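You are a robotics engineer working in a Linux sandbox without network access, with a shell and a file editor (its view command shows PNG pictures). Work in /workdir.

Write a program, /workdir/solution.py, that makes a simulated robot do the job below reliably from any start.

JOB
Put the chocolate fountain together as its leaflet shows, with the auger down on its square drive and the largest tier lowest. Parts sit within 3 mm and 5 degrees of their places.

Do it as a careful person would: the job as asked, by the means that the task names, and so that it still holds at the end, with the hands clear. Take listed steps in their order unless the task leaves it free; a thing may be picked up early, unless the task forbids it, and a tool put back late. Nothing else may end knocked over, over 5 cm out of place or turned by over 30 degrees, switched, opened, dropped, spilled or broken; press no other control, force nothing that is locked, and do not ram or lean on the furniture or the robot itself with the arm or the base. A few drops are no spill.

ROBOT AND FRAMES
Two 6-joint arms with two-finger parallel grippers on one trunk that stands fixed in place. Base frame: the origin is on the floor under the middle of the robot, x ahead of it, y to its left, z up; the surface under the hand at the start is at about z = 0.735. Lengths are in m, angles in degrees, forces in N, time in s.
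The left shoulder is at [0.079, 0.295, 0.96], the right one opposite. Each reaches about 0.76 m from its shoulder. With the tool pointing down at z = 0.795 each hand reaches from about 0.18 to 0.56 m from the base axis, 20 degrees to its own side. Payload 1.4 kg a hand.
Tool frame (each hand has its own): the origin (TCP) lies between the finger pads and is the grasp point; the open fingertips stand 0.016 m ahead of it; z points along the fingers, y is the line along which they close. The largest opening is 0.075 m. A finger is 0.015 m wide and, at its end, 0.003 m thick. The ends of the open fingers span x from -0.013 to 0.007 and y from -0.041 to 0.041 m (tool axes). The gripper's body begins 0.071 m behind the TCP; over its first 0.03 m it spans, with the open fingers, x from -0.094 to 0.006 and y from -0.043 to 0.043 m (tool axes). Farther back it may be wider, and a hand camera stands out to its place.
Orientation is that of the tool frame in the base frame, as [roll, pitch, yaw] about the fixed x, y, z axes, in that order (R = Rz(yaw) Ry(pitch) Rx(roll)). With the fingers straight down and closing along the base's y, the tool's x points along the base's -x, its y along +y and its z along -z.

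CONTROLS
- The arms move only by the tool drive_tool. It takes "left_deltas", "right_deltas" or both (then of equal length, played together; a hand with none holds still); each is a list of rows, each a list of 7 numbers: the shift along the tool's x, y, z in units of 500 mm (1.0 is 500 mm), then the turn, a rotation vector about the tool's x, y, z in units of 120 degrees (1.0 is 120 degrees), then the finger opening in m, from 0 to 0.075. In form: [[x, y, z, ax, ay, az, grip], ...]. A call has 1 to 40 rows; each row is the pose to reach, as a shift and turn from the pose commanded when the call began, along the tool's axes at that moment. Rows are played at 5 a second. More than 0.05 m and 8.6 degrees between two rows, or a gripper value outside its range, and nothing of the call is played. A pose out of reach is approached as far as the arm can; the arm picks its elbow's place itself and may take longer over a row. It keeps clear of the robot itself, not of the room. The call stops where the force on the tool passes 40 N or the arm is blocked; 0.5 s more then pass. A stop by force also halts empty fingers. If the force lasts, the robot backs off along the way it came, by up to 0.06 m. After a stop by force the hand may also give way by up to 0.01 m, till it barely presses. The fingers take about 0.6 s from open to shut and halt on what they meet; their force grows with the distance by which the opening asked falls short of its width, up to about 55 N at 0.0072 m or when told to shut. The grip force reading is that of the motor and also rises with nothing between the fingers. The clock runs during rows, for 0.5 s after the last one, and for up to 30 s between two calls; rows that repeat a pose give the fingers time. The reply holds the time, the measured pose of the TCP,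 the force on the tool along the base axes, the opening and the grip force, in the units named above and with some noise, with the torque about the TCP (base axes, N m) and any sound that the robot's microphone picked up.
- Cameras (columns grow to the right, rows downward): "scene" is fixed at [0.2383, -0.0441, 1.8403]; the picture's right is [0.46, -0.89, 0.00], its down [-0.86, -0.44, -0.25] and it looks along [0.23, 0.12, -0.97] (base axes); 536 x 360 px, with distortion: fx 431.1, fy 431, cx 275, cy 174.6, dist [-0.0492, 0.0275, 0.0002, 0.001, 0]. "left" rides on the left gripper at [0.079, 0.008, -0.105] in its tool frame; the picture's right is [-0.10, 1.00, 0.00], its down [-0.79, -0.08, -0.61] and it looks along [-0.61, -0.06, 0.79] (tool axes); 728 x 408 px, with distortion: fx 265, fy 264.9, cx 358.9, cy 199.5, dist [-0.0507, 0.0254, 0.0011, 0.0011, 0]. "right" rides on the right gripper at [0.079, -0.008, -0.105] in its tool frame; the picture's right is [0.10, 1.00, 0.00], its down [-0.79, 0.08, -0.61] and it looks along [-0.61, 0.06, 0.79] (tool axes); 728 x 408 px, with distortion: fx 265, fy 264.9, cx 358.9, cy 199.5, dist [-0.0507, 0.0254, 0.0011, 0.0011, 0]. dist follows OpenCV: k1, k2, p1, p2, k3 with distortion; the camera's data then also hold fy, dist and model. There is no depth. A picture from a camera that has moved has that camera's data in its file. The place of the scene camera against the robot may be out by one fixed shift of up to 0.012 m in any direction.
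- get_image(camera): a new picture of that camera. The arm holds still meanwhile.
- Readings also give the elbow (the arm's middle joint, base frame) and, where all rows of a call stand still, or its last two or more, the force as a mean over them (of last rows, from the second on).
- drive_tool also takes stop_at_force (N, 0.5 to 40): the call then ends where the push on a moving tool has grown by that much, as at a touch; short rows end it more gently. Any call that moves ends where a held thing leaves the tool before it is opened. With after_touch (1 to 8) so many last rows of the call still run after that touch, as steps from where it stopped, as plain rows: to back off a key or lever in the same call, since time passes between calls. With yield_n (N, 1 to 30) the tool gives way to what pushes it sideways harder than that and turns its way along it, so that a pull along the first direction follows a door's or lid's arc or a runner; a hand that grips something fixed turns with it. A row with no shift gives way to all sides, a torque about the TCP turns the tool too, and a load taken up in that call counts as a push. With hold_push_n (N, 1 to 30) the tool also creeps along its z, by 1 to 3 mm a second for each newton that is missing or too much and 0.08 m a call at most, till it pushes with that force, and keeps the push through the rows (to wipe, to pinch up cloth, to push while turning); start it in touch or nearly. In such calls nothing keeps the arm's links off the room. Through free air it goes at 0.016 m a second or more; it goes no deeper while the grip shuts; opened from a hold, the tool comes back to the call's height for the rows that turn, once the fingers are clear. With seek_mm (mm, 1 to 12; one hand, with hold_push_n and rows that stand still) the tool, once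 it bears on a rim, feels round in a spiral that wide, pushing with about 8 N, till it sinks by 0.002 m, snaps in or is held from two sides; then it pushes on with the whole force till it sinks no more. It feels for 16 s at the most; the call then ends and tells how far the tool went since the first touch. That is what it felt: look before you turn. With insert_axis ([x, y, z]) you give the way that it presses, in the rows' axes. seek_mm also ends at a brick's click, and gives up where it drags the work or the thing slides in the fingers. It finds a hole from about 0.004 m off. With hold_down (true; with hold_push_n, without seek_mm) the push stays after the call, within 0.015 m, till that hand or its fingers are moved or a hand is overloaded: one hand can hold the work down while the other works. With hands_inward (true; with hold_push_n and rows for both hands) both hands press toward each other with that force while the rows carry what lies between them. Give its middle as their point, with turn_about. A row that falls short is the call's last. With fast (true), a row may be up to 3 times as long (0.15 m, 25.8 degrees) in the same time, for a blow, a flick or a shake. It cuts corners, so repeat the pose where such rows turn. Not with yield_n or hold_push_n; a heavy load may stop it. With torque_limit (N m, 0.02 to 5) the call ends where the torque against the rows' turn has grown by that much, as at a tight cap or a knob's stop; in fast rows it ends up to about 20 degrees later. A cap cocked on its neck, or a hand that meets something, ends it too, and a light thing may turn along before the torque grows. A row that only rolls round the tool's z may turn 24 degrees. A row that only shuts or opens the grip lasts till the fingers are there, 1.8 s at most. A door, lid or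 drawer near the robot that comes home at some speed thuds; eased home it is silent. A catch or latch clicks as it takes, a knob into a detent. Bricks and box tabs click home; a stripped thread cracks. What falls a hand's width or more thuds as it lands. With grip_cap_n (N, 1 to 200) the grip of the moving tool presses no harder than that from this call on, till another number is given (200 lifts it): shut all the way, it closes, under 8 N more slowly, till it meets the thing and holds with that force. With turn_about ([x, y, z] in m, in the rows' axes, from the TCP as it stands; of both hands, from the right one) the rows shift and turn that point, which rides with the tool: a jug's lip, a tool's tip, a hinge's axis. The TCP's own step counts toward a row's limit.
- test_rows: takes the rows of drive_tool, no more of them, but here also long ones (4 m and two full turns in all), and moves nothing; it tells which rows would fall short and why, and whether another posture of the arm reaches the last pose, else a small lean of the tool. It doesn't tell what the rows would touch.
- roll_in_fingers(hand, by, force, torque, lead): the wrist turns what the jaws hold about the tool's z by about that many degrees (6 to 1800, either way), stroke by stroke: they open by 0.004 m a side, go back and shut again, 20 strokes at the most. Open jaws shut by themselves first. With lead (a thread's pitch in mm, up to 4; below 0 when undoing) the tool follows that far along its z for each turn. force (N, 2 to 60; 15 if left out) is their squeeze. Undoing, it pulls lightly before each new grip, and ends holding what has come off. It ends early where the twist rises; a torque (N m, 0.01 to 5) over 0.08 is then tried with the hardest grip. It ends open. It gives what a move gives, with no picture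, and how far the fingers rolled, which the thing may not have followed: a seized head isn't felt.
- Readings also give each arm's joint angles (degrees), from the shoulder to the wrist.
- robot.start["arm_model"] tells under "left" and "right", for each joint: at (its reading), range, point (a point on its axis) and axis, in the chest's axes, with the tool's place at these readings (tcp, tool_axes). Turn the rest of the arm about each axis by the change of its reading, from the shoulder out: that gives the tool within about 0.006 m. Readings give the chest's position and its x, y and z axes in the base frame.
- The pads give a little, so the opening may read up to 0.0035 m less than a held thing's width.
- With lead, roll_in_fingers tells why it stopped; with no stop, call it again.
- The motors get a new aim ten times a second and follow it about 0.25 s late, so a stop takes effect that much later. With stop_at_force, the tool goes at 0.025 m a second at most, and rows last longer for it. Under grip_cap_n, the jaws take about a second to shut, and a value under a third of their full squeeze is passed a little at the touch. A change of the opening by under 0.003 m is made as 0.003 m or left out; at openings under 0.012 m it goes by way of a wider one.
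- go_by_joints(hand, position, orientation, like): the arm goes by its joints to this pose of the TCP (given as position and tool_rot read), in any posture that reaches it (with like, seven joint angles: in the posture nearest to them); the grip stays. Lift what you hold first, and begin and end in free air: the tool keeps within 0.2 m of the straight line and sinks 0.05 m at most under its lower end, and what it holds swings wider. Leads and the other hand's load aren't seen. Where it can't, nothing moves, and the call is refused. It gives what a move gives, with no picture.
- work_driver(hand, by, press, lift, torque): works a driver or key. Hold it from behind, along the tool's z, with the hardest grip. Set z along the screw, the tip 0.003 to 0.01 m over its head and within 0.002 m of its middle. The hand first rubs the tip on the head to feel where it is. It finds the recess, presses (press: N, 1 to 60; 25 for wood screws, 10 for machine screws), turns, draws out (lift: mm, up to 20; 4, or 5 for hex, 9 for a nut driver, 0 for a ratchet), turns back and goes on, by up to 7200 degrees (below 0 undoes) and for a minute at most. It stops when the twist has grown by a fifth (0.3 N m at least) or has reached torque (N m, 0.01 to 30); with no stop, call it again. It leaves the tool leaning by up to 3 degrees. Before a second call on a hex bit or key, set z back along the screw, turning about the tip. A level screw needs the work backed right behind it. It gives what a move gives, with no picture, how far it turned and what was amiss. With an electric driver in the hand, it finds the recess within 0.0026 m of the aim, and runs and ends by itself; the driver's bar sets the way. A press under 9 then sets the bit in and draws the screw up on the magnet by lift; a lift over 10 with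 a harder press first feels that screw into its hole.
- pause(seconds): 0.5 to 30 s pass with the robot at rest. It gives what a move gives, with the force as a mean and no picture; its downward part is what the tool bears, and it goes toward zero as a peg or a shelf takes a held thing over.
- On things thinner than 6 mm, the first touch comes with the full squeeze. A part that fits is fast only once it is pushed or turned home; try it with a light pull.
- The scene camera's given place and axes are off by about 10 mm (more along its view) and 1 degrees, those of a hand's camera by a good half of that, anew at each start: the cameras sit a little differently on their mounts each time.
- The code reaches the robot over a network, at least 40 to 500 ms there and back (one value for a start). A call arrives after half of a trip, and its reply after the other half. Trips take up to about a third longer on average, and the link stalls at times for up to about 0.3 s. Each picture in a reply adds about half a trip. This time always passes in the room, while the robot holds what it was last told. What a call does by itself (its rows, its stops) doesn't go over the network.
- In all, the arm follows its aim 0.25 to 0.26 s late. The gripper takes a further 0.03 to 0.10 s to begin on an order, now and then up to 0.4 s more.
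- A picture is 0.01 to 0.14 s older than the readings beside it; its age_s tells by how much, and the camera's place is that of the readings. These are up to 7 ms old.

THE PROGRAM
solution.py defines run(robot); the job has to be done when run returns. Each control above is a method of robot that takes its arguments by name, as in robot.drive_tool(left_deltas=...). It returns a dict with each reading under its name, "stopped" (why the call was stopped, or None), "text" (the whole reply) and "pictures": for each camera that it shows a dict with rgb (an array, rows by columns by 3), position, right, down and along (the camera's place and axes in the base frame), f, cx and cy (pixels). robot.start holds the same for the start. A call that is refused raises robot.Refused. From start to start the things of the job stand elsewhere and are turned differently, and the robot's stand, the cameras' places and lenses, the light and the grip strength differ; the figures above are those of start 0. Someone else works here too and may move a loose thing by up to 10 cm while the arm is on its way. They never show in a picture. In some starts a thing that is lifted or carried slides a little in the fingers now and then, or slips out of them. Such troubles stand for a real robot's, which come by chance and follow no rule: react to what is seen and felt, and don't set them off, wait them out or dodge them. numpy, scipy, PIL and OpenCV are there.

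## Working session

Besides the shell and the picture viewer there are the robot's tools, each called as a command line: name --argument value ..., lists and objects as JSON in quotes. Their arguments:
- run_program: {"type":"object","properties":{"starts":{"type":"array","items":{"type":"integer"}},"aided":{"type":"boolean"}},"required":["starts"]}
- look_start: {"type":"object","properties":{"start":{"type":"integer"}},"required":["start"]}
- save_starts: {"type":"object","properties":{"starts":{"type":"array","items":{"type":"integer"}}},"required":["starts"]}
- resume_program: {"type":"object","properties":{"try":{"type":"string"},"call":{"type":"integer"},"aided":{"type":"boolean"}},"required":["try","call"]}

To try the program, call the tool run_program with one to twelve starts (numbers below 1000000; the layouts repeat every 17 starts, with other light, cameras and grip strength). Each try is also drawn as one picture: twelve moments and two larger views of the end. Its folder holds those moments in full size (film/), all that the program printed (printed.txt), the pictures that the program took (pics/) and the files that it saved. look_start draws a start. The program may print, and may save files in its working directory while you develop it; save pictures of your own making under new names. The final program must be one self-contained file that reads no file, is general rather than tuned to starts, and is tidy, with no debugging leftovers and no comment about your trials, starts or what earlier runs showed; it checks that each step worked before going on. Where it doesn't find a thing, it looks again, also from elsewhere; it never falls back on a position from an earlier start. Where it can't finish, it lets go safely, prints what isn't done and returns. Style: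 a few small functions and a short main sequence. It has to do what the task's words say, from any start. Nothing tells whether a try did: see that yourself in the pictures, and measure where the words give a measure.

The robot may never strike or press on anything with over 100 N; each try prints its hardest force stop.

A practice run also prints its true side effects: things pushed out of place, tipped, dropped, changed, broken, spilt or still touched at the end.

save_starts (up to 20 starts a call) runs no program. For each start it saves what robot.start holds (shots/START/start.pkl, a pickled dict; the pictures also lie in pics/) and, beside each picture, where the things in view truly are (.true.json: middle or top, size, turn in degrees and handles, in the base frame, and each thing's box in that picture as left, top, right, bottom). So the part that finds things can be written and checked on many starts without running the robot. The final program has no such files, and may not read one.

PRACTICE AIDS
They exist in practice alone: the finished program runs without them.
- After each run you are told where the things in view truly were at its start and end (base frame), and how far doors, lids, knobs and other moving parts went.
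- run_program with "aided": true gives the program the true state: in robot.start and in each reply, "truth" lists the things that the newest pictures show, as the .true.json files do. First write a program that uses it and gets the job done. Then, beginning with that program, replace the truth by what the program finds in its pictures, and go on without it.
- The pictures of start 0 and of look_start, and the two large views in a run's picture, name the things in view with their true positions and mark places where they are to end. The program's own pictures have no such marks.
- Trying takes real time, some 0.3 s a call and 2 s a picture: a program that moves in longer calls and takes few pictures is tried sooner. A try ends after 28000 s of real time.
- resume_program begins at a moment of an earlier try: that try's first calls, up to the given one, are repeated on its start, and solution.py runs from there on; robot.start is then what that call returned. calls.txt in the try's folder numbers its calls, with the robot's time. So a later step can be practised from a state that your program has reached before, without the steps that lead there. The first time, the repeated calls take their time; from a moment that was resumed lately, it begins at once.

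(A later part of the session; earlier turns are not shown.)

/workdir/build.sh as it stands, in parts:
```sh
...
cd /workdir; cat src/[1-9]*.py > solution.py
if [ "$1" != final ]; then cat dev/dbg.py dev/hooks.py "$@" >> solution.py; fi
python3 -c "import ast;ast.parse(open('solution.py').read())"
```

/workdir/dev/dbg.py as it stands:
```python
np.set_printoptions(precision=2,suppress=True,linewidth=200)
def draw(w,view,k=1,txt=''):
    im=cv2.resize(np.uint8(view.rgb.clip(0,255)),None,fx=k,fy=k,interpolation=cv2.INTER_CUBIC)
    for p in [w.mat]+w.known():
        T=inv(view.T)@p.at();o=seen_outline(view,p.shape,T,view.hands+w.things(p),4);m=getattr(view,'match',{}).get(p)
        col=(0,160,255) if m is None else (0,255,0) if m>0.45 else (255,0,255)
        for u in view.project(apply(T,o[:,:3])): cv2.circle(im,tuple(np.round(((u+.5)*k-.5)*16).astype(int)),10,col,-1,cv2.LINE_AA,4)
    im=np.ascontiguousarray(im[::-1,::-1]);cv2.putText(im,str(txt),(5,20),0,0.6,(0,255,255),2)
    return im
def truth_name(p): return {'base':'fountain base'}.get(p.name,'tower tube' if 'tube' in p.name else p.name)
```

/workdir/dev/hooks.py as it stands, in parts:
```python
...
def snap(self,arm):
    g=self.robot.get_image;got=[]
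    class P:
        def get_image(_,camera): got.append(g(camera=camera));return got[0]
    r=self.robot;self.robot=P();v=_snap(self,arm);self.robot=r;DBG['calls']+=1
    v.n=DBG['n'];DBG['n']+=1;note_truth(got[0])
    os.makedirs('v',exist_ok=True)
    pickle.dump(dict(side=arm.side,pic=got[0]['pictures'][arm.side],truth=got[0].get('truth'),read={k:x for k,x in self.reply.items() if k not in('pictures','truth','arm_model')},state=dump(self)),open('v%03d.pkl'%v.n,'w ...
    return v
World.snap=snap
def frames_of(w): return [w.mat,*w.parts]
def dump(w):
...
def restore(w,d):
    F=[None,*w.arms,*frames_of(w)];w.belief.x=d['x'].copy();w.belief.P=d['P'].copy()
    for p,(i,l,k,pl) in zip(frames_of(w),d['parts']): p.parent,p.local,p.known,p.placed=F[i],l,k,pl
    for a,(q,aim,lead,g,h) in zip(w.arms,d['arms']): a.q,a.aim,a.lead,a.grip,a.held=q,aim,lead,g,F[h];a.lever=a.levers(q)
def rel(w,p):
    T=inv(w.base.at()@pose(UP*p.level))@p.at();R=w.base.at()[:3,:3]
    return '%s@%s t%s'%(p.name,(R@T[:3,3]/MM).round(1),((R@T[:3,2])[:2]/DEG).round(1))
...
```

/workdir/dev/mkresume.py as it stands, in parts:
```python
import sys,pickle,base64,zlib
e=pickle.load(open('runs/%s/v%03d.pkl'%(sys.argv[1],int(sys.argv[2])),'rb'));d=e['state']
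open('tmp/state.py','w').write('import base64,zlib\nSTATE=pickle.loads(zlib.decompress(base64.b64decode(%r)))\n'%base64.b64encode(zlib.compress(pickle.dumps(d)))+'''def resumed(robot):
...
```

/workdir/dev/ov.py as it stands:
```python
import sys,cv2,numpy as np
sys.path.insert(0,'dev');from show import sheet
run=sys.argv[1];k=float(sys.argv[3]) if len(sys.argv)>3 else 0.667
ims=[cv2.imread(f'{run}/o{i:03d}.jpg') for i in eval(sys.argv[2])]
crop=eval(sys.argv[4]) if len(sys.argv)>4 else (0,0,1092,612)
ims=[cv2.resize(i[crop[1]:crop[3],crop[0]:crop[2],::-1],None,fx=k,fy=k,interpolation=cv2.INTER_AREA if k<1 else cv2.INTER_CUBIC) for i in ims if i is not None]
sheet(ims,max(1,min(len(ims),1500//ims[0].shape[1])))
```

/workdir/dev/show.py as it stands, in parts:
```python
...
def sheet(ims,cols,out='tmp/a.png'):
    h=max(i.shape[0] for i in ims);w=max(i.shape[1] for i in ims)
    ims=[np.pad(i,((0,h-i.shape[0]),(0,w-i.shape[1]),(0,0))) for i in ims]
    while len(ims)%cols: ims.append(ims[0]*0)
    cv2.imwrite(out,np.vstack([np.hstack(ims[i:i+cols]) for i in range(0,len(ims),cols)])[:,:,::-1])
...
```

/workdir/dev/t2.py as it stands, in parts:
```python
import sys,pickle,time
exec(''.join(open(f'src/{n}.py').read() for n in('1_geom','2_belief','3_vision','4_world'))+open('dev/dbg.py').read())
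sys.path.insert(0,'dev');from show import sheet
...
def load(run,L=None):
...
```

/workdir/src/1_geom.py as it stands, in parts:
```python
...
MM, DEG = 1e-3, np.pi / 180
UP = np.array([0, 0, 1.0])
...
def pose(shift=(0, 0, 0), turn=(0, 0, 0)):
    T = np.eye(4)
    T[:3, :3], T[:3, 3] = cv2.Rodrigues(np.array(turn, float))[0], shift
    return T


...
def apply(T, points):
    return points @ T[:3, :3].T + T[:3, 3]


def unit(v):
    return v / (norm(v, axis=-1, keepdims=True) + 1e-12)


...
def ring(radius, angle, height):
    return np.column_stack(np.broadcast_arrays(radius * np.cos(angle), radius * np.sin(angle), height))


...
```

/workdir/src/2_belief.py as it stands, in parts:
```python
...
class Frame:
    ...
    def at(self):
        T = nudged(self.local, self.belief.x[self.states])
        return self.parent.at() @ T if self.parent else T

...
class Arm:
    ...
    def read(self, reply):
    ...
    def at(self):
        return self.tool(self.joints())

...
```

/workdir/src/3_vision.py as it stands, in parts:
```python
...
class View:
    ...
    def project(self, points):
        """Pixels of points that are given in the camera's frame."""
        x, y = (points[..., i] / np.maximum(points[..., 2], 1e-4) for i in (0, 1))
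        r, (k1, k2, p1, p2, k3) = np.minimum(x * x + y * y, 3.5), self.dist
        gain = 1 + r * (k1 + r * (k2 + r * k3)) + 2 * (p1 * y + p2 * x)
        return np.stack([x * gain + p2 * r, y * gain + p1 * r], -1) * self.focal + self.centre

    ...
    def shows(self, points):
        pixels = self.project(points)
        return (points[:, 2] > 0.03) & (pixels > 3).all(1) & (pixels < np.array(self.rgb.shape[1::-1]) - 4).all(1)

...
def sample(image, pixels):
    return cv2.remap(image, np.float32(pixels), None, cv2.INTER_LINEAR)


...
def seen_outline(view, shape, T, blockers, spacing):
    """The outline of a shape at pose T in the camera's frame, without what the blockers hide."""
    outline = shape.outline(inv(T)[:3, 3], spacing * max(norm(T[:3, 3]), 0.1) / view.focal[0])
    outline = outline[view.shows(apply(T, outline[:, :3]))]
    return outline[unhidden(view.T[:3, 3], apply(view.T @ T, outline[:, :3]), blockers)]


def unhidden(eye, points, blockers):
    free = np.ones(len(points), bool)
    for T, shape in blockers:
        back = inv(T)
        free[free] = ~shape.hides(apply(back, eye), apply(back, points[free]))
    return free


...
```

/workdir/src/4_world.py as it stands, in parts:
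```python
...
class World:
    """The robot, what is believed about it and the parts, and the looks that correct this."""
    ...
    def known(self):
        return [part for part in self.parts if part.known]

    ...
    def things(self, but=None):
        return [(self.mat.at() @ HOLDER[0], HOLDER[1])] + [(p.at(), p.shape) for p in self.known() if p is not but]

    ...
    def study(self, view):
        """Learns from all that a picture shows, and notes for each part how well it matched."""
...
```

View /workdir/tmp/a.png

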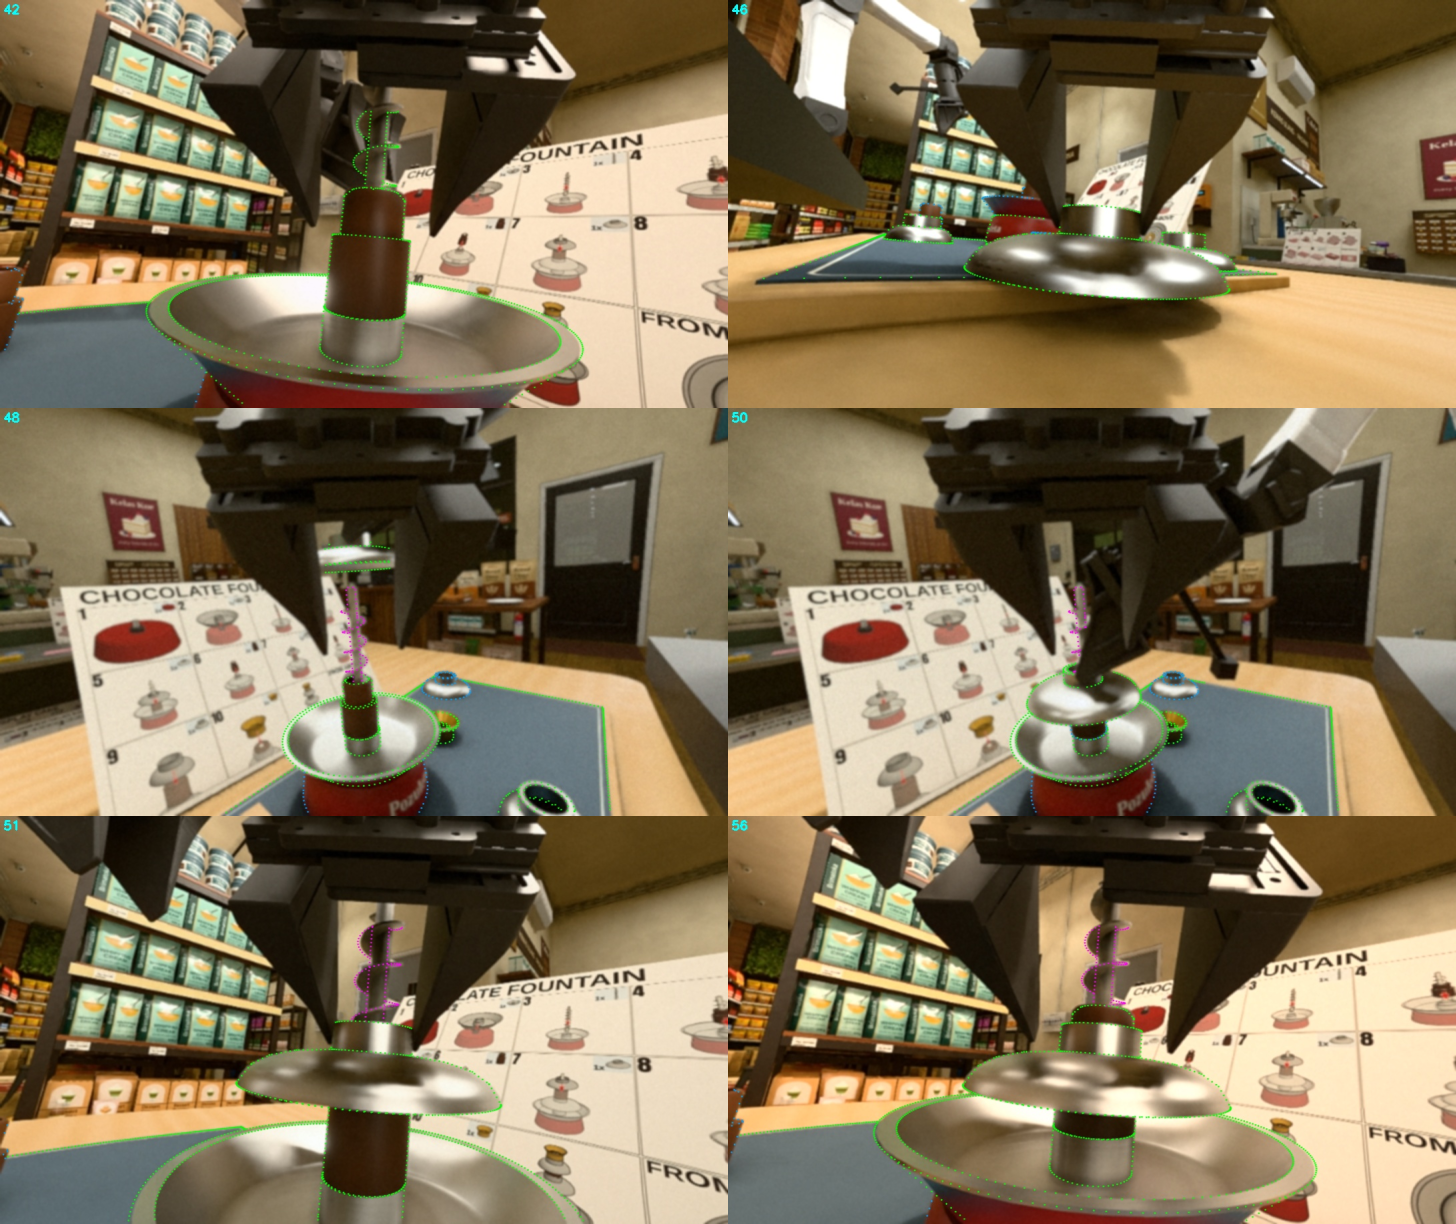

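```bash
cd /workdir && sed -n '/t476/,$p' runs/011_start11/printed.txt | cut -c1-170 | head -60; python3 dev/ov.py runs/011_start11 "[51,53,55,56]" 1.2 "(300,100,900,520)"
```

```text
  drive r t476/741 [437  21 900] err [1.3 1.5 1.2] F [ 0  0 -1] g41.4/53 large tier@[ 1.3  1.5 29. ] t[ 0.1 -0. ]  
      TRUTH large tier (0.436, 0.027, 0.882) 1 0 [0.865, 0.899]
  drive r t478/745 [437  21 894] err [1.8 1.8 1.1] F [-1  0  0] g41.4/53 large tier@[ 1.9  2.  23.9] t[ 0.  -0.3]  
      TRUTH large tier (0.437, 0.028, 0.877) 1 0 [0.86, 0.894]
  drive r t481/752 [437  22 895] err [1.9 2.8 6.1] F [-1 -2  1] g41.4/54 large tier@[ 2.3  3.2 24. ] t[-0.5 -0.6]  
      TRUTH large tier (0.438, 0.028, 0.877) 0 0 [0.861, 0.893]
    look 50 l c222 mat:89 basi:73 auge:35 larg:81 smal:67 crow:66 d [-0.  -0.1 -0.2] large tier@[ 2.1  2.6 23.4] t[-0.4 -0.4] dh[-0. -0. -0. -0.  0.]
    look 51 r c223 mat:93 basi:86 auge:36 lowe:100 larg:80 d [-0.1  0.   0.3] large tier@[ 2.   2.7 23.6] t[-0.4 -0.4] dh[ 0.  0. -0. -0.  0.]
  drive r t484/765 [435  19 895] err [-0.9  0.2 -3.7] F [0 1 0] g41.4/53 large tier@[-1.1 -0.3 24.2] t[0.5 0.3]  
      TRUTH large tier (0.434, 0.026, 0.878) 1 0 [0.86, 0.896]
  drive r t486/768 [436  20 897] err [ 0.3  1.  -1.2] F [ 1  0 -1] g41.4/54 large tier@[ 0.3  0.7 26.8] t[ 0.2 -0. ]  
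      TRUTH large tier (0.436, 0.027, 0.88) 1 0 [0.863, 0.897]
  drive r t488/772 [436  19 898] err [ 0.8 -0.1 -1.1] F [-1  0 -2] g41.4/53 large tier@[ 0.8 -0.5 26.9] t[ 0.1 -0.1]  
      TRUTH large tier (0.435, 0.026, 0.879) 1 0 [0.862, 0.897]
  drive r t490/776 [436  19 898] err [ 0.2  0.5 -1. ] F [-2  0  0] g41.4/53 large tier@[ 0.1  0.1 27. ] t[0.3 0. ]  
      TRUTH large tier (0.435, 0.026, 0.88) 1 0 [0.862, 0.897]
  drive r t493/780 [436  20 898] err [0.  1.3 4.2] F [-1 -1  0] g41.4/53 large tier@[ 0.2  1.1 27.3] t[-0.2 -0.4]  
      TRUTH large tier (0.436, 0.026, 0.88) 0 0 [0.864, 0.897]
  drive r t495/785 [436  20 894] err [0.9 1.2 4.9] F [ 0  0 -1] g41.4/53 large tier@[ 1.2  1.2 23.1] t[-0.3 -0.5]  
      TRUTH large tier (0.437, 0.026, 0.876) 0 0 [0.859, 0.892]
  drive r t497/796 [437  20 891] err [1.2 1.1 7.2] F [-2 -1  2] g41.4/53 large tier@[ 1.7  1.1 20.4] t[-0.6 -0.8]  
      TRUTH tower tube (0.437, 0.026, 0.849) 0 0 [0.819, 0.879]
      TRUTH large tier (0.437, 0.026, 0.875) 2 0 [0.856, 0.893]
    look 52 l c231 mat:88 basi:73 auge:37 larg:52 smal:68 crow:63 d [-0.1 -0.  -0.1] large tier@[ 2.   1.  20.6] t[-0.6 -0.8] dh[ 0. -0. -0. -0.  0.]
    look 53 r c232 mat:86 basi:83 auge:36 lowe:100 larg:20 d [-0.  -0.   0.6] large tier@[ 2.1  1.  21.1] t[-0.7 -0.8] dh[-0.  0. -0. -0.  0.]
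  drive r t501/810 [435  21 896] err [-0.4  0.3  1.3] F [ 0 -1 -2] g41.4/53 large tier@[ 0.   1.6 25.8] t[-0.1 -0.4]  
      TRUTH tower tube (0.435, 0.025, 0.849) 0 0 [0.819, 0.879]
      TRUTH large tier (0.435, 0.026, 0.878) 3 0 [0.857, 0.898]
  drive r t503/816 [436  21 894] err [0.2 0.9 3.8] F [-1 -1  0] g41.4/53 large tier@[ 0.6  2.1 23.2] t[-0.1 -0.2]  
      TRUTH large tier (0.436, 0.026, 0.876) 3 0 [0.855, 0.896]
  drive r t505/825 [438  22 894] err [2.6 2.  8.9] F [ 0 -1  0] g41.4/53 large tier@[ 3.5  3.5 23.6] t[-0.9 -0.8]  
      TRUTH large tier (0.439, 0.029, 0.876) 2 0 [0.858, 0.895]
    look 54 l c236 mat:89 basi:76 auge:36 larg:57 smal:63 crow:63 d [-0. -0. -0.] large tier@[ 3.1  3.6 23.2] t[-0.8 -0.8] dh[ 0.  0. -0. -0.  0.]
    look 55 r c237 mat:87 basi:87 auge:38 lowe:98 larg:14 d [ 0.3 -0.3 -0. ] large tier@[ 3.4  3.4 23.1] t[-0.8 -0.8] dh[-0.  0. -0. -0.  0.]
  drive r t508/839 [435  19 898] err [ 0.5 -0.1 -0.3] F [-1  0  0] g41.4/53 large tier@[-0.6 -0.6 27.2] t[0.4 0.1]  
      TRUTH large tier (0.434, 0.025, 0.88) 3 0 [0.859, 0.901]
  drive r t511/843 [435  19 897] err [0.2 0.3 3.6] F [ 0 -1  0] g41.4/53 large tier@[-0.5 -0.1 26.3] t[-0.2 -0.3]  
      TRUTH large tier (0.435, 0.025, 0.88) 3 0 [0.86, 0.9]
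  drive r t513/850 [435  19 893] err [ 0.4 -0.   4.2] F [ 0 -1 -1] g41.4/53 large tier@[-0.2 -0.4 21.9] t[-0.4 -0.4]  
      TRUTH large tier (0.435, 0.024, 0.875) 3 0 [0.855, 0.894]
  drive r t516/857 [436  20 887] err [1.2 1.  3.9] F [ 0  0 -1] g41.4/53 large tier@[ 0.4  0.7 16.6] t[-0.2 -0.5]  
      TRUTH tower tube (0.435, 0.026, 0.849) 0 0 [0.819, 0.879]
      TRUTH large tier (0.436, 0.026, 0.87) 3 0 [0.85, 0.89]
  drive r t518/867 [436  18 883] err [ 1.4 -0.2  4.2] F [ 0 -1 -1] g41.4/53 large tier@[ 0.8 -0.4 11.9] t[-0.4 -0.4]  
      TRUTH large tier (0.435, 0.025, 0.865) 3 0 [0.845, 0.885]
  drive r t520/877 [435  19 877] err [0.3 0.5 4.1] F [-1  0 -1] g41.4/53 large tier@[-0.5  0.2  6.8] t[-0.1 -0.3]  
      TRUTH large tier (0.435, 0.025, 0.86) 3 0 [0.84, 0.88]
  drive r t523/887 [435  19 872] err [0.8 0.3 3.7] F [-1  0  0] g41.4/53 large tier@[0.1 0.  1.3] t[-0.3 -0.3]  
      TRUTH large tier (0.435, 0.025, 0.854) 3 0 [0.834, 0.874]
  drive r t525/898 [437  21 871] err [2.4 1.9 8.1] F [-1 -2  1] g41.4/53 large tier@[2.  1.8 0.9] t[-0.7 -0.8]  
      TRUTH tower tube (0.437, 0.026, 0.849) 1 0 [0.819, 0.879]
      TRUTH large tier (0.437, 0.026, 0.854) 2 0 [0.835, 0.872]
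  drive r t526/901 [438  20 872] err  F [0 0 0] g70.2/0   
      TRUTH tower tube (0.436, 0.026, 0.849) 0 0 [0.819, 0.879]
      TRUTH large tier (0.436, 0.026, 0.853) 0 0 [0.837, 0.869]
    look 56 r c247 mat:97 basi:66 auge:30 lowe:78 larg:88 d [-1.   0.  -0.9]
    look 57 l c248 mat:92 basi:73 auge:34 larg:68 smal:61 crow:69 d [-0.  -0.  -0.1]
large tier@[ 1.2  0.6 -0.4] t[-0.2 -0.4]
  drive r t529/907 [437  22 920] err [ 0.   1.6 -0.9] F [0 0 0] g70.2/0   
PLAN middle tube right 52.42791785171917
```

View /workdir/tmp/a.png

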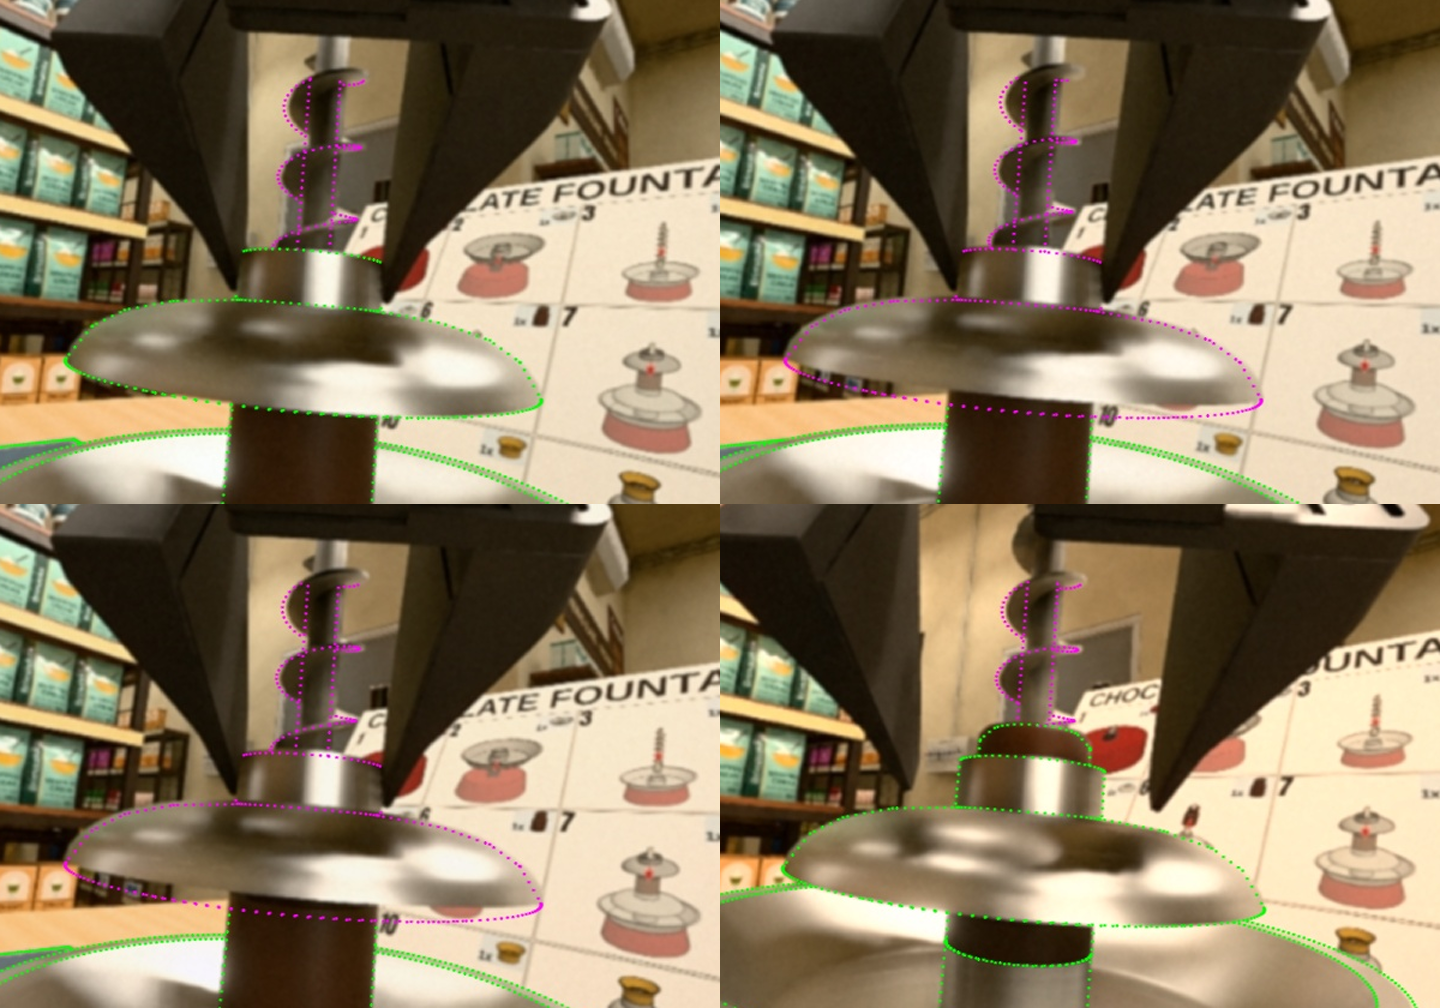

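```bash
cd /workdir && ls runs; ls runs/009_start11 | head -60 | tr '\n' ' '; cat dev/show.py; for s in $(seq 0 16); do python3 - <<E
import json,glob
T=json.load(open(glob.glob('shots/$s/pics/*scene.true.json')[0]));T=T if isinstance(T,list) else T.get('things',T)
print($s,[(t['name'][:5],t['yaw']) for t in T if t['name'] in('auger','fountain base') or 'board' in t['name'] or 'leaf' in t['name']], [t['name'] for t in T][:0])
E
done; ls -la --time-style=full-iso runs/008_start*/printed.txt runs/008_start*/solution.py | awk '{print $7,$9}'
```

```text
002_start2
003_start9
004_start2
005_start2
006_start2
007_start2
008_start0
008_start10
008_start11
008_start13
008_start16
008_start3
008_start4
008_start5
008_start8
009_start11
010_start11
011_start11
calls.txt film film.png o010.jpg o011.jpg o012.jpg o013.jpg o014.jpg o015.jpg o016.jpg o017.jpg o018.jpg o019.jpg o020.jpg o021.jpg o022.jpg o023.jpg o024.jpg o025.jpg o026.jpg o027.jpg o028.jpg o029.jpg o030.jpg o031.jpg o032.jpg o033.jpg o034.jpg o035.jpg o036.jpg o037.jpg o038.jpg o039.jpg o040.jpg o041.jpg pics printed.txt solution.py v v000.pkl v001.pkl v002.pkl v003.pkl v004.pkl v005.pkl v006.pkl v007.pkl v008.pkl v009.pkl v010.pkl v011.pkl v012.pkl v013.pkl v014.pkl v015.pkl v016.pkl v017.pkl v018.pkl v019.pkl v020.pkl import sys,pickle,cv2,numpy as np
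def sheet(ims,cols,out='tmp/a.png'):
    h=max(i.shape[0] for i in ims);w=max(i.shape[1] for i in ims)
    ims=[np.pad(i,((0,h-i.shape[0]),(0,w-i.shape[1]),(0,0))) for i in ims]
    while len(ims)%cols: ims.append(ims[0]*0)
    cv2.imwrite(out,np.vstack([np.hstack(ims[i:i+cols]) for i in range(0,len(ims),cols)])[:,:,::-1])
def flip(im,txt=''):
    im=np.ascontiguousarray(im[::-1,::-1]);cv2.putText(im,str(txt),(5,20),0,0.7,(0,255,0),2);return im
if __name__=='__main__':
    L=pickle.load(open(sys.argv[1]+'/log.pkl','rb'))
    idx=eval(sys.argv[2]);print(len(L))
    sheet([flip(L[i]['pic']['rgb'],f"{i} {L[i]['tag']}") for i in idx if i<len(L)],int(sys.argv[3]),sys.argv[4] if len(sys.argv)>4 else 'tmp/a.png')
0 [('fount', -91.0), ('auger', -91.0), ('fount', -91.0)] []
1 [('fount', -89.0), ('auger', -89.0), ('fount', -89.0), ('fount', -102.0)] []
2 [('fount', -90.0), ('auger', -90.0), ('fount', -90.0), ('fount', -85.0)] []
3 [('fount', -90.0), ('auger', -90.0), ('fount', -90.0), ('fount', -83.0)] []
4 [('fount', 176.0), ('auger', -90.0), ('fount', -90.0), ('fount', -103.0)] []
5 [('fount', -90.0), ('auger', -90.0), ('fount', -90.0), ('fount', -87.0)] []
6 [('fount', -170.0), ('auger', -90.0), ('fount', -90.0)] []
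7 [('fount', -90.0), ('auger', -90.0), ('fount', -90.0), ('fount', -89.0)] []
8 [('fount', -90.0), ('auger', -90.0), ('fount', -90.0)] []
9 [('fount', -90.0), ('auger', -90.0), ('fount', -90.0), ('fount', -84.0)] []
10 [('fount', -89.0), ('auger', -89.0), ('fount', -89.0)] []
11 [('fount', -90.0), ('auger', -90.0), ('fount', -90.0), ('fount', -92.0)] []
12 [('fount', -89.0), ('auger', -89.0), ('fount', -89.0)] []
13 [('fount', -90.0), ('auger', -90.0), ('fount', -90.0), ('fount', -87.0)] []
14 [('fount', -90.0), ('auger', -90.0), ('fount', -90.0), ('fount', -90.0)] []
15 [('fount', -90.0), ('auger', -90.0), ('fount', -90.0)] []
16 [('fount', -178.0), ('auger', -90.0), ('fount', -90.0), ('fount', -87.0)] []
00:30:20.289115312 runs/008_start0/printed.txt
00:30:20.020854615 runs/008_start0/solution.py
00:31:02.331760452 runs/008_start10/printed.txt
00:31:02.043086234 runs/008_start10/solution.py
00:30:22.258189166 runs/008_start11/printed.txt
00:30:21.965225137 runs/008_start11/solution.py
00:30:21.837115242 runs/008_start13/printed.txt
00:30:21.558438969 runs/008_start13/solution.py
00:31:00.199931222 runs/008_start16/printed.txt
00:30:59.914753278 runs/008_start16/solution.py
00:31:02.311891153 runs/008_start3/printed.txt
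00:31:02.042571257 runs/008_start3/solution.py
00:31:40.957006503 runs/008_start4/printed.txt
00:31:40.663167125 runs/008_start4/solution.py
00:30:21.918646118 runs/008_start5/printed.txt
00:30:21.639736892 runs/008_start5/solution.py
00:31:00.121911213 runs/008_start8/printed.txt
00:30:59.861276367 runs/008_start8/solution.py
```

```bash
cd /workdir && cat > dev/zoom.py <<'E'
# python3 dev/zoom.py "[(run,n,part,z_mm,half_px)]"  : zoomed crops with and without overlay
import sys,pickle
exec(''.join(open(f'src/{n}.py').read() for n in('1_geom','2_belief','3_vision','4_world','5_motion'))+open('dev/dbg.py').read())
h=open('dev/hooks.py').read();exec(h[h.index('def frames_of'):h.index('def rel(')])
sys.path.insert(0,'dev');from show import sheet
class Fake:
    def __init__(s,e): s.start=e['read'];s.e=e
    def get_image(s,camera): return {'pictures':{camera:s.e['pic']}}
def loadv(run,n):
    e=pickle.load(open('runs/%s/v%03d.pkl'%(run,n),'rb'));w=World(Fake(e));restore(w,e['state']);v=w.snap(w.arms[e['side']=='right']);v.n=n;v.truth=e['truth']
    return w,v
if __name__=='__main__':
    out=[]
    for run,n,pi,z,half in eval(sys.argv[1]):
        w,v=loadv(run,n);w.study(v);p=w.parts[pi]
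        u=v.project(apply(inv(v.T)@p.at(),UP[None]*z*MM))[0];k=360/(2*half)
        M=np.array([[-k,0,180+k*u[0]],[0,-k,180+k*u[1]]]);im=cv2.warpAffine(w.robot.e['pic']['rgb'],M,(360,360),flags=cv2.INTER_CUBIC);im2=im.copy()
        for q in w.known():
            T=inv(v.T)@q.at();o=seen_outline(v,q.shape,T,w.things(q),1.5)
            for x in v.project(apply(T,o[:,:3])): cv2.circle(im2,tuple(np.round((M@[*x,1])*16).astype(int)),14,(0,255,0) if q is p else (0,160,255),-1,cv2.LINE_AA,4)
        cv2.putText(im,'%s %d %.2fmm/px'%(run[:3],n,norm((inv(v.T)@p.at()@[0,0,z*MM,1])[2])/v.focal[0]/k/MM),(5,20),0,0.6,(0,255,255),2)
        out+=[im,im2]
    sheet(out,4)
E
export OMP_NUM_THREADS=1 OPENBLAS_NUM_THREADS=1; grep look runs/009_start11/printed.txt | cut -c1-150; python3 dev/zoom.py "[('009_start11',14,0,70,25),('009_start11',15,0,70,25),('011_start11',22,0,75,35),('011_start11',24,0,75,35),('011_start11',25,0,75,25),('011_start11',30,2,5,35),('011_start11',31,2,5,35),('011_start11',42,2,135,90)]"
```

```text
    look 10 l c25 mat:93 basi:75 d [-3.8 -1.  -0. ]
    look 11 l c27 basi:73 d [-0.8 -0.9 -1. ]
    look 12 l c30 mat:80 basi:61 d [-0.1 -0.  -0.1] basin@[-20.6 389.6 -51.2] t[-0.2  9.8] dh[-0.3  0.5  0.8 -0.1  0.2]
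    look 13 l c32 mat:95 basi:63 d [-0.8 -1.2 -0.6] basin@[-29.2 385.3   0. ] t[ 1.8 10.5] dh[0. 0. 0. 0. 0.]
    look 14 l c35 mat:79 base:64 basi:53 auge:60 medi:71 crow:36 d [-1.2 -0.5 -0.8] basin@[-5.3  3.1 40.7] t[ 1.5 -0.4] dh[ 0. -0. -0. -0. -0.]
    look 15 r c36 mat:88 base:76 basi:68 auge:62 uppe:81 smal:89 d [-0.3 -0.4 -0. ] basin@[-5.1  3.1 40.6] t[ 1.5 -0.4] dh[ 0.  0. -0.  0.  0.]
    look 16 l c42 mat:78 base:60 basi:52 auge:59 medi:73 crow:29 d [-0.6  0.3 -1. ] basin@[-2.   1.  31.6] t[ 0.4 -0.5] dh[ 0. -0. -0. -0. -0.]
    look 17 r c43 mat:79 base:74 basi:65 auge:58 uppe:80 smal:88 d [-0.1  0.1  0.1] basin@[-2.   0.9 31.5] t[ 0.4 -0.5] dh[ 0. -0. -0.  0. -0.]
    look 18 l c49 mat:67 base:52 basi:51 auge:52 medi:72 crow:32 d [-0.7 -0.8  0.1] basin@[-1.  -0.7 19.3] t[ 0.1 -0. ] dh[ 0. -0. -0. -0. -0.]
    look 19 r c50 mat:84 base:73 basi:67 auge:73 uppe:82 smal:86 d [-0.  0. -0.] basin@[-1.  -0.7 19.2] t[ 0.1 -0. ] dh[-0. -0.  0.  0. -0.]
    look 20 l c54 mat:68 base:45 basi:53 auge:54 medi:74 crow:29 d [-0.  -0.2  0. ] basin@[-0.6 -0.4 14.4] t[ 0.1 -0.1] dh[ 0.  0. -0. -0. -0.]
    look 21 r c55 mat:85 base:69 basi:69 auge:76 uppe:82 smal:87 d [-0. -0.  0.] basin@[-0.6 -0.4 14.3] t[ 0.1 -0.1] dh[-0. -0. -0.  0.  0.]
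    look 22 l c57 mat:77 base:48 basi:53 auge:56 medi:74 crow:29 d [-0.5 -0.9  0. ] basin@[ 3.  -3.2 12.4] t[-0.6  0.5] dh[-0.  0.  0. -0. -0.]
    look 23 r c58 mat:89 base:64 basi:67 uppe:83 smal:88 d [ 0.  -0.1 -0. ] basin@[ 2.9 -3.2 12.4] t[-0.6  0.5] dh[-0. -0. -0.  0.  0.]
    look 24 l c60 mat:80 base:44 basi:49 auge:59 medi:72 crow:38 d [0.2 0.2 0.4] basin@[ 5.8 -4.8 12.6] t[-1.3  0.9] dh[ 0. -0. -0. -0.  0.]
    look 25 r c61 mat:89 base:63 basi:64 uppe:83 smal:87 d [-0.  -0.1 -0. ] basin@[ 5.7 -4.8 12.5] t[-1.3  0.9] dh[-0. -0. -0.  0.  0.]
    look 26 l c64 mat:81 base:43 basi:22 auge:57 medi:76 crow:34 d [ 0.5 -0.2  0.3]
    look 27 r c65 mat:82 base:54 basi:77 uppe:81 smal:86 d [ 0.  0. -0.]
    look 28 l c69 mat:92 basi:62 auge:56 d [-0.6 -1.  -0.3]
    look 29 l c74 mat:59 basi:69 auge:56 medi:72 d [-0.1 -0.2 -0. ]
    look 30 l c77 mat:53 basi:69 auge:56 medi:68 d [ 0.1  0.5 -0.2] auger@[ 29.2 125.5 -62.8] t[-0.4  0.2] dh[-0.5 -0.8 -0.3 -0.1 -0.2]
    look 31 l c79 mat:89 basi:63 auge:57 d [0.3 0.1 0.2] auger@[ 25.6 125.8  -8.5] t[ 0.4 -0. ] dh[-0.  -0.1 -0.1 -0.   0.1]
    look 32 l c82 mat:94 basi:74 auge:59 larg:83 medi:60 d [-0.2 -0.7  0.1] auger@[-2.3  1.1 32.8] t[0.3 0.3] dh[ 0. -0. -0. -0.  0.]
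    look 33 r c83 mat:94 basi:76 auge:65 lowe:91 uppe:93 d [ 0.4 -0.7 -0.4] auger@[-1.9  0.9 32.5] t[0.4 0.3] dh[ 0.2 -0.  -0.2  0.   0.1]
    look 34 l c89 mat:93 basi:59 auge:57 larg:85 medi:64 d [-0.3 -0.8  0.2] auger@[ 3.6 -3.4 31.2] t[-0.7  0.6] dh[-0.  0.  0. -0. -0.]
    look 35 r c90 mat:95 basi:64 auge:67 lowe:93 uppe:93 d [ 0.1 -0.1  0. ] auger@[ 3.3 -3.1 31.1] t[-0.6  0.5] dh[-0.1  0.1 -0.   0.   0.1]
    look 36 l c96 mat:93 auge:54 medi:64 d [-0.  -0.5  0.4] auger@[ 6.7 -5.8 31.1] t[-1.4  1.3] dh[-0. -0.  0. -0.  0.]
    look 37 r c97 mat:95 basi:51 auge:48 lowe:91 uppe:92 d [ 0.1 -0.1 -0.1] auger@[ 6.5 -5.7 31. ] t[-1.3  1.3] dh[-0.  0.  0.  0.  0.]
    look 38 l c99 mat:93 auge:52 medi:55 d [ 0.  -0.4  0.3] auger@[ 8.3 -6.9 30.8] t[-1.8  1.6] dh[-0.  0. -0. -0. -0.]
    look 39 r c100 mat:96 basi:50 auge:47 lowe:92 uppe:94 d [ 0.  -0.  -0.1] auger@[ 8.1 -6.7 30.7] t[-1.8  1.6] dh[-0.  0.  0.  0.  0.]
    look 40 l c102 mat:94 auge:51 medi:64 d [ 0.3 -0.1  0.4] auger@[10.4 -8.4 30.9] t[-2.4  1.9] dh[-0. -0.  0. -0.  0.]
    look 41 r c103 mat:95 basi:50 auge:40 lowe:88 uppe:94 d [ 0. -0. -0.] auger@[10.4 -8.3 30.8] t[-2.4  1.9] dh[-0.  0. -0.  0.  0.]
```

View /workdir/tmp/a.png

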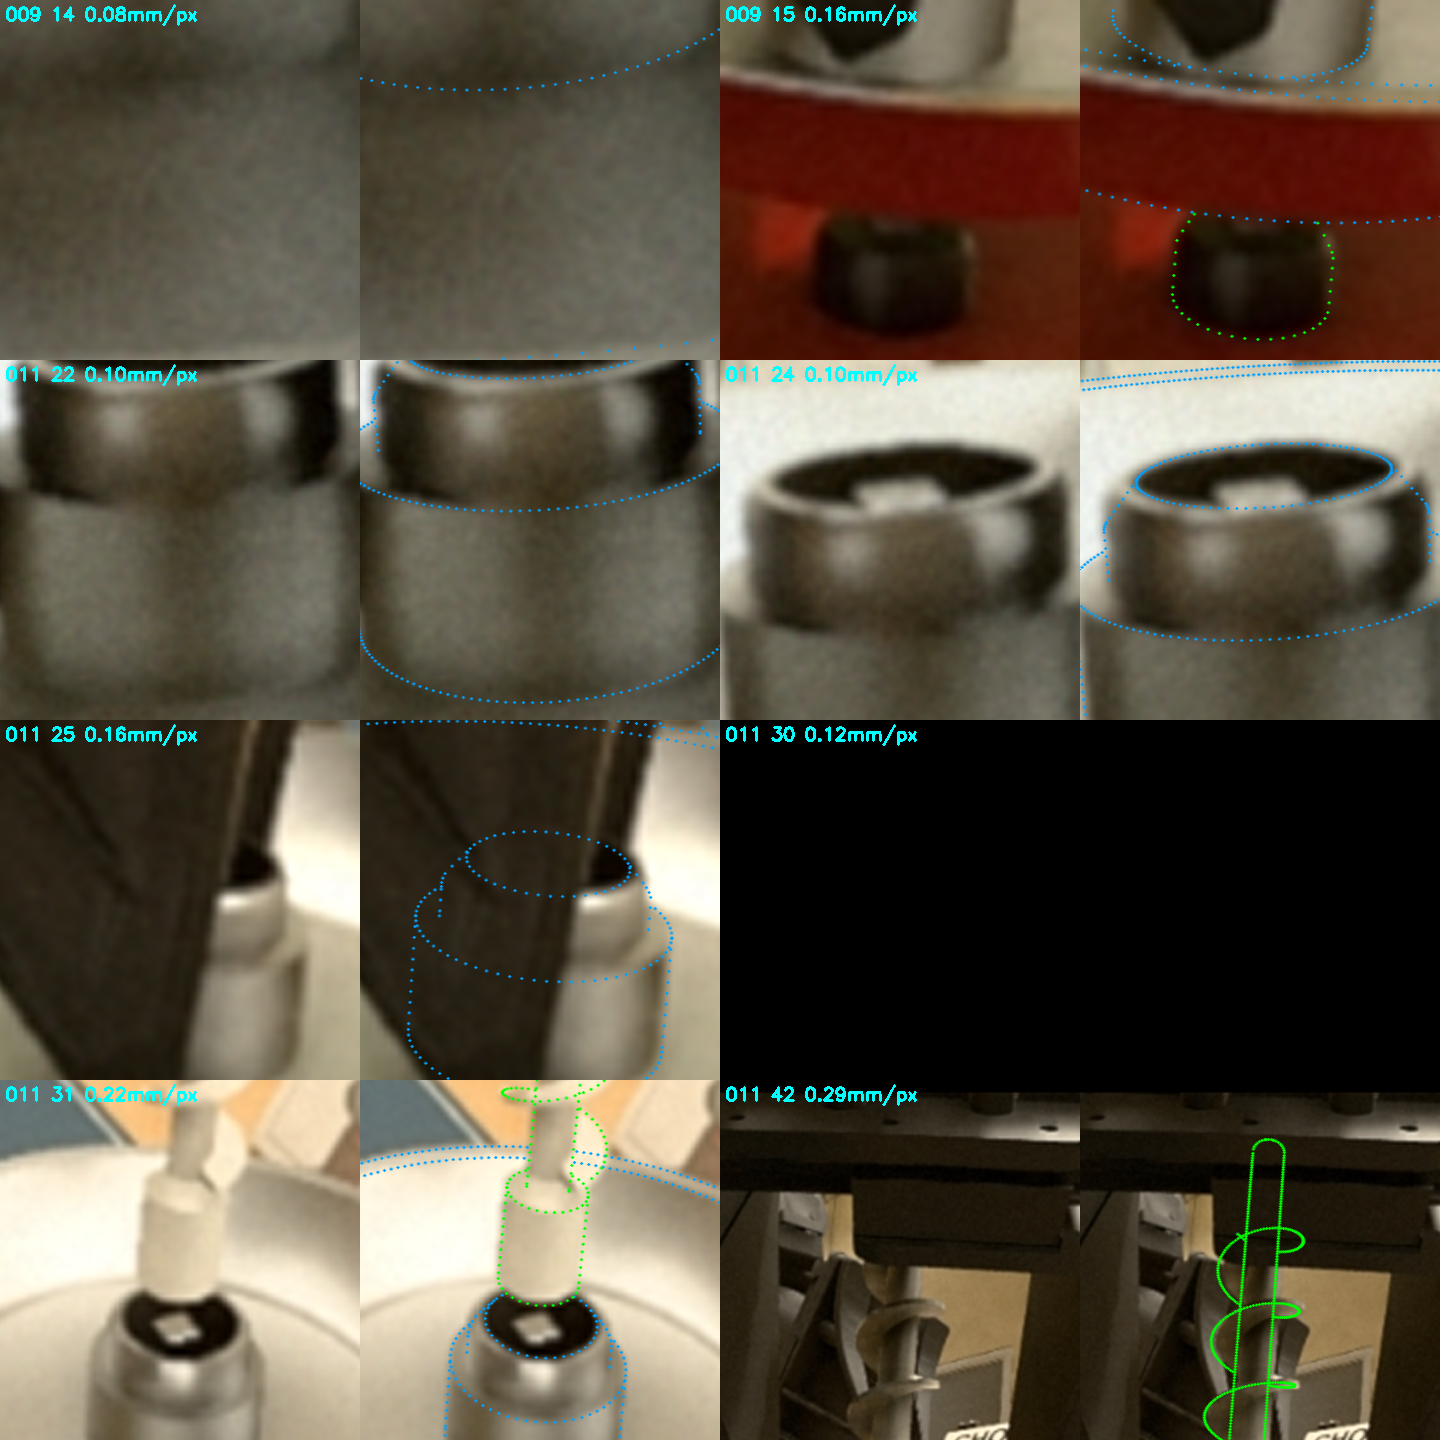

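```bash
cd /workdir && export OMP_NUM_THREADS=1 OPENBLAS_NUM_THREADS=1; cat > tmp/d.py <<'E'
exec(open('dev/t2.py').read().split("if __name__")[0])
out=[]
for s in (0,3,4,5,8,10,11,13,16):
    L,w,V=load(f'runs/008_start{s}')
    B=pose(w.base.at()[:3,3]);res=[]
    V=sorted(V,key=lambda v:-unit(v.T[:3,3]-B[:3,3]-UP*.08)[2])
    V=[v for v in V if v.shows(apply(inv(v.T)@B,UP[None]*.08))[0] and unhidden(v.T[:3,3],apply(B,UP[None]*.08),v.hands)[0]][:4]
    for v in V:
        g=np.stack(np.meshgrid(np.linspace(-15,15,150),np.linspace(-15,15,150),indexing='ij'),-1)*MM
        P=np.dstack([g,np.full((150,150),0.080)]);im=sample(v.rgb,v.project(apply(inv(v.T)@B,P)))
        a=np.arange(64)*np.pi/32;R=np.array([ring(r*MM,a,0.08) for r in(3.5,4,4.5,5,5.5)])
        b=sample(v.tints[...,2].copy(),v.project(apply(inv(v.T)@B,R)));h=(b*np.exp(4j*a)).mean()
        d=v.T[:3,3]-B[:3,3]-UP*.08
        res.append('%.0f(%.1f el%.0f d%.2f)'%(np.angle(h)/4/DEG,abs(h),np.arcsin(unit(d)[2])/DEG,norm(d)));out.append(np.uint8(im.clip(0,255)))
    out+=[out[0]*0]*(4-len(V))
    print(s,*res)
sheet(out,8)
E
python3 tmp/d.py | grep -v time; cat dev/ba3.py | head -50
```

```text
0 -43(8.2 el48 d0.38) -44(5.3 el45 d0.33) 43(1.0 el38 d0.48) 41(4.3 el36 d0.38)
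3 43(4.1 el51 d0.30) 43(2.5 el47 d0.40) -40(1.2 el44 d0.45) -44(1.5 el43 d0.36)
4 39(5.0 el50 d0.32) 40(4.2 el49 d0.41) 41(3.7 el45 d0.33) 44(3.6 el45 d0.42)
5 45(9.4 el62 d0.30) 45(8.1 el60 d0.26) -45(2.4 el47 d0.39) 45(6.1 el46 d0.30)
8 43(2.0 el40 d0.34) -41(1.8 el36 d0.40) 34(1.1 el32 d0.40) -36(2.7 el30 d0.46)
10 45(3.0 el44 d0.34) 42(1.3 el39 d0.37) 44(1.3 el38 d0.49) -38(4.0 el35 d0.40)
11 -45(3.2 el48 d0.32) -40(1.0 el43 d0.43) -45(3.8 el42 d0.35) -42(1.5 el39 d0.46)
13 45(2.5 el46 d0.34) 43(3.5 el44 d0.33) -39(1.5 el42 d0.45) -43(3.8 el36 d0.39)
16 -44(5.5 el55 d0.34) 44(5.1 el52 d0.30) -39(1.0 el43 d0.44) -40(2.4 el42 d0.33)
import sys;sys.path.insert(0,'dev')
from ba import *
src=open('dev/ba2.py').read()
exec(src[src.index('par=dict'):src.index('names=list')])
out,objs,par=pickle.load(open('tmp/V3.pkl','rb'));obj0=[np.round(o[1],3) for o in objs]
V=[]
for e,p,R in out: v=mkview(e);v.p=p;v.R=R;V.append(v)
mat=np.array([0.326,0.030,0.0,0.159,0.374])
def matpts(m):
    a=np.linspace(-.97,.97,40);b=np.linspace(-.98,.98,90)
    U=np.vstack([np.c_[a,a*0+1],np.c_[a,a*0-1],np.c_[b*0+1,b],np.c_[b*0-1,b]]);T=np.array([[1,0,0]]*40+[[-1,0,0]]*40+[[0,-1,0]]*90+[[0,1,0]]*90)
    R=turn([0,0,m[2]]);return np.c_[U*m[3:],0*U[:,0]]@R.T+[m[0],m[1],.747],T@R.T
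def matsearch(v,uv,n,reach):
    s=np.arange(-reach-3,reach+3.1,.5);L=v.sample(uv[:,None]+s[None,:,None]*n[:,None]);c=L[...,0]-L[...,2]
    g=(c[:,2:]-c[:,:-2])*np.sign(np.median(c[:,-1]-c[:,0]));j=g[:,1:-1].argmax(1)+1;r=np.arange(len(j));a,b,c=g[r,j-1],g[r,j],g[r,j+1]
    return s[1:-1][j]+np.clip(0.25*(a-c)/np.minimum(a-2*b+c,-1e-6),-.5,.5),np.clip((b-5)/5,0,1)
names=list(par);p0=dict(par);nP=len(names);nO=len(objs)*2+5;N=nP+nO+6*len(V);info={}
for reach in(5,4,4,3,3,3,2,2,2,1.5,1.5):
    PROF.update(build(par));dP=[build({**par,k:par[k]+.1}) for k in names]
    H=np.zeros((N,N));b=np.zeros(N);res=[]
    for i,v in enumerate(V):
        ix=np.r_[:nP+nO,nP+nO+6*i:nP+nO+6*i+6];rows=[]
        for k,E,P,uv,n in scene_edges(v,objs):
            nm=objs[k][0];off,w=search(v,uv,n,reach);G=jac(v,P,n);J=np.zeros((len(P),len(ix)))
            for j in range(nP):
                if (dP[j][nm]!=PROF[nm]).any(): J[:,j]=((edge_pts(dP[j][nm],E)[0]+objs[k][1]-P)*G).sum(1)*10
            J[:,nP+2*k:nP+2*k+2]=G[:,:2]/1000;J[:,-6:]=-np.c_[np.cross(P-v.p,G),G]/1000;rows.append((J,off,w))
        P,T=matpts(mat);uv,n=normals(v,P,T);m=v.free(uv)&((P-v.p)@v.R[:,2]>.03)
        for n2,p2 in objs: m&=~hidden(PROF[n2],v.p-p2,P-p2)
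        if m.sum()>3:
            off,w=matsearch(v,uv[m],n[m],reach*1.5);G=jac(v,P[m],n[m]);J=np.zeros((m.sum(),len(ix)))
            for j in range(5): J[:,nP+nO-5+j]=((matpts(mat+np.eye(5)[j]/1000)[0]-P)[m]*G).sum(1)
            J[:,-6:]=-np.c_[np.cross(P[m]-v.p,G),G]/1000;rows.append((J,off,w*3))
        for J,off,w in rows:
            w=w/(1+(off/(reach*.3))**2);H[np.ix_(ix,ix)]+=J.T@(J*w[:,None]);b[ix]+=J.T@(w*off);res+=list(off[w>.1])
        info[i]=H[np.ix_(ix[-6:],ix[-6:])].copy()
    pr=np.r_[np.full(nP,2),np.full(nO-5,200),np.full(5+6*len(V),.001)]
    b[:nP]+=pr[:nP]*[p0[k]-par[k] for k in names];b[nP:nP+nO-5]+=200*1000*np.array([(a-o[1])[:2] for a,o in zip(obj0,objs)]).ravel()
    C=np.linalg.inv(H+np.diag(pr));x=C@b*1.4
    for j,k in enumerate(names): par[k]+=x[j]
    for k,o in enumerate(objs): o[1][:2]+=x[nP+2*k:nP+2*k+2]/1000
    mat+=x[nP+nO-5:nP+nO]/1000
    for i,v in enumerate(V): d=x[nP+nO+6*i:][:6]/1000;v.R=turn(d[:3])@v.R;v.p=v.p+d[3:]
print(np.std(res),' '.join(f'{k}={par[k]:.2f}' for j,k in enumerate(names)),mat*1000)
pickle.dump(([(v.e,v.p,v.R) for v in V],objs,par),open('tmp/V4.pkl','wb'))
pickle.dump([dict(side=v.e['side'],tag=v.e['tag'],read=v.e['read'],p=v.p,R=v.R,p0=v.p0,R0=v.R0,H=info[i]) for i,v in enumerate(V)],open('tmp/poses.pkl','wb'))
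sheet([overlay(v,objs,1.4)[230:] for v in V if v.e['tag']=='basin'][:4],2)
```

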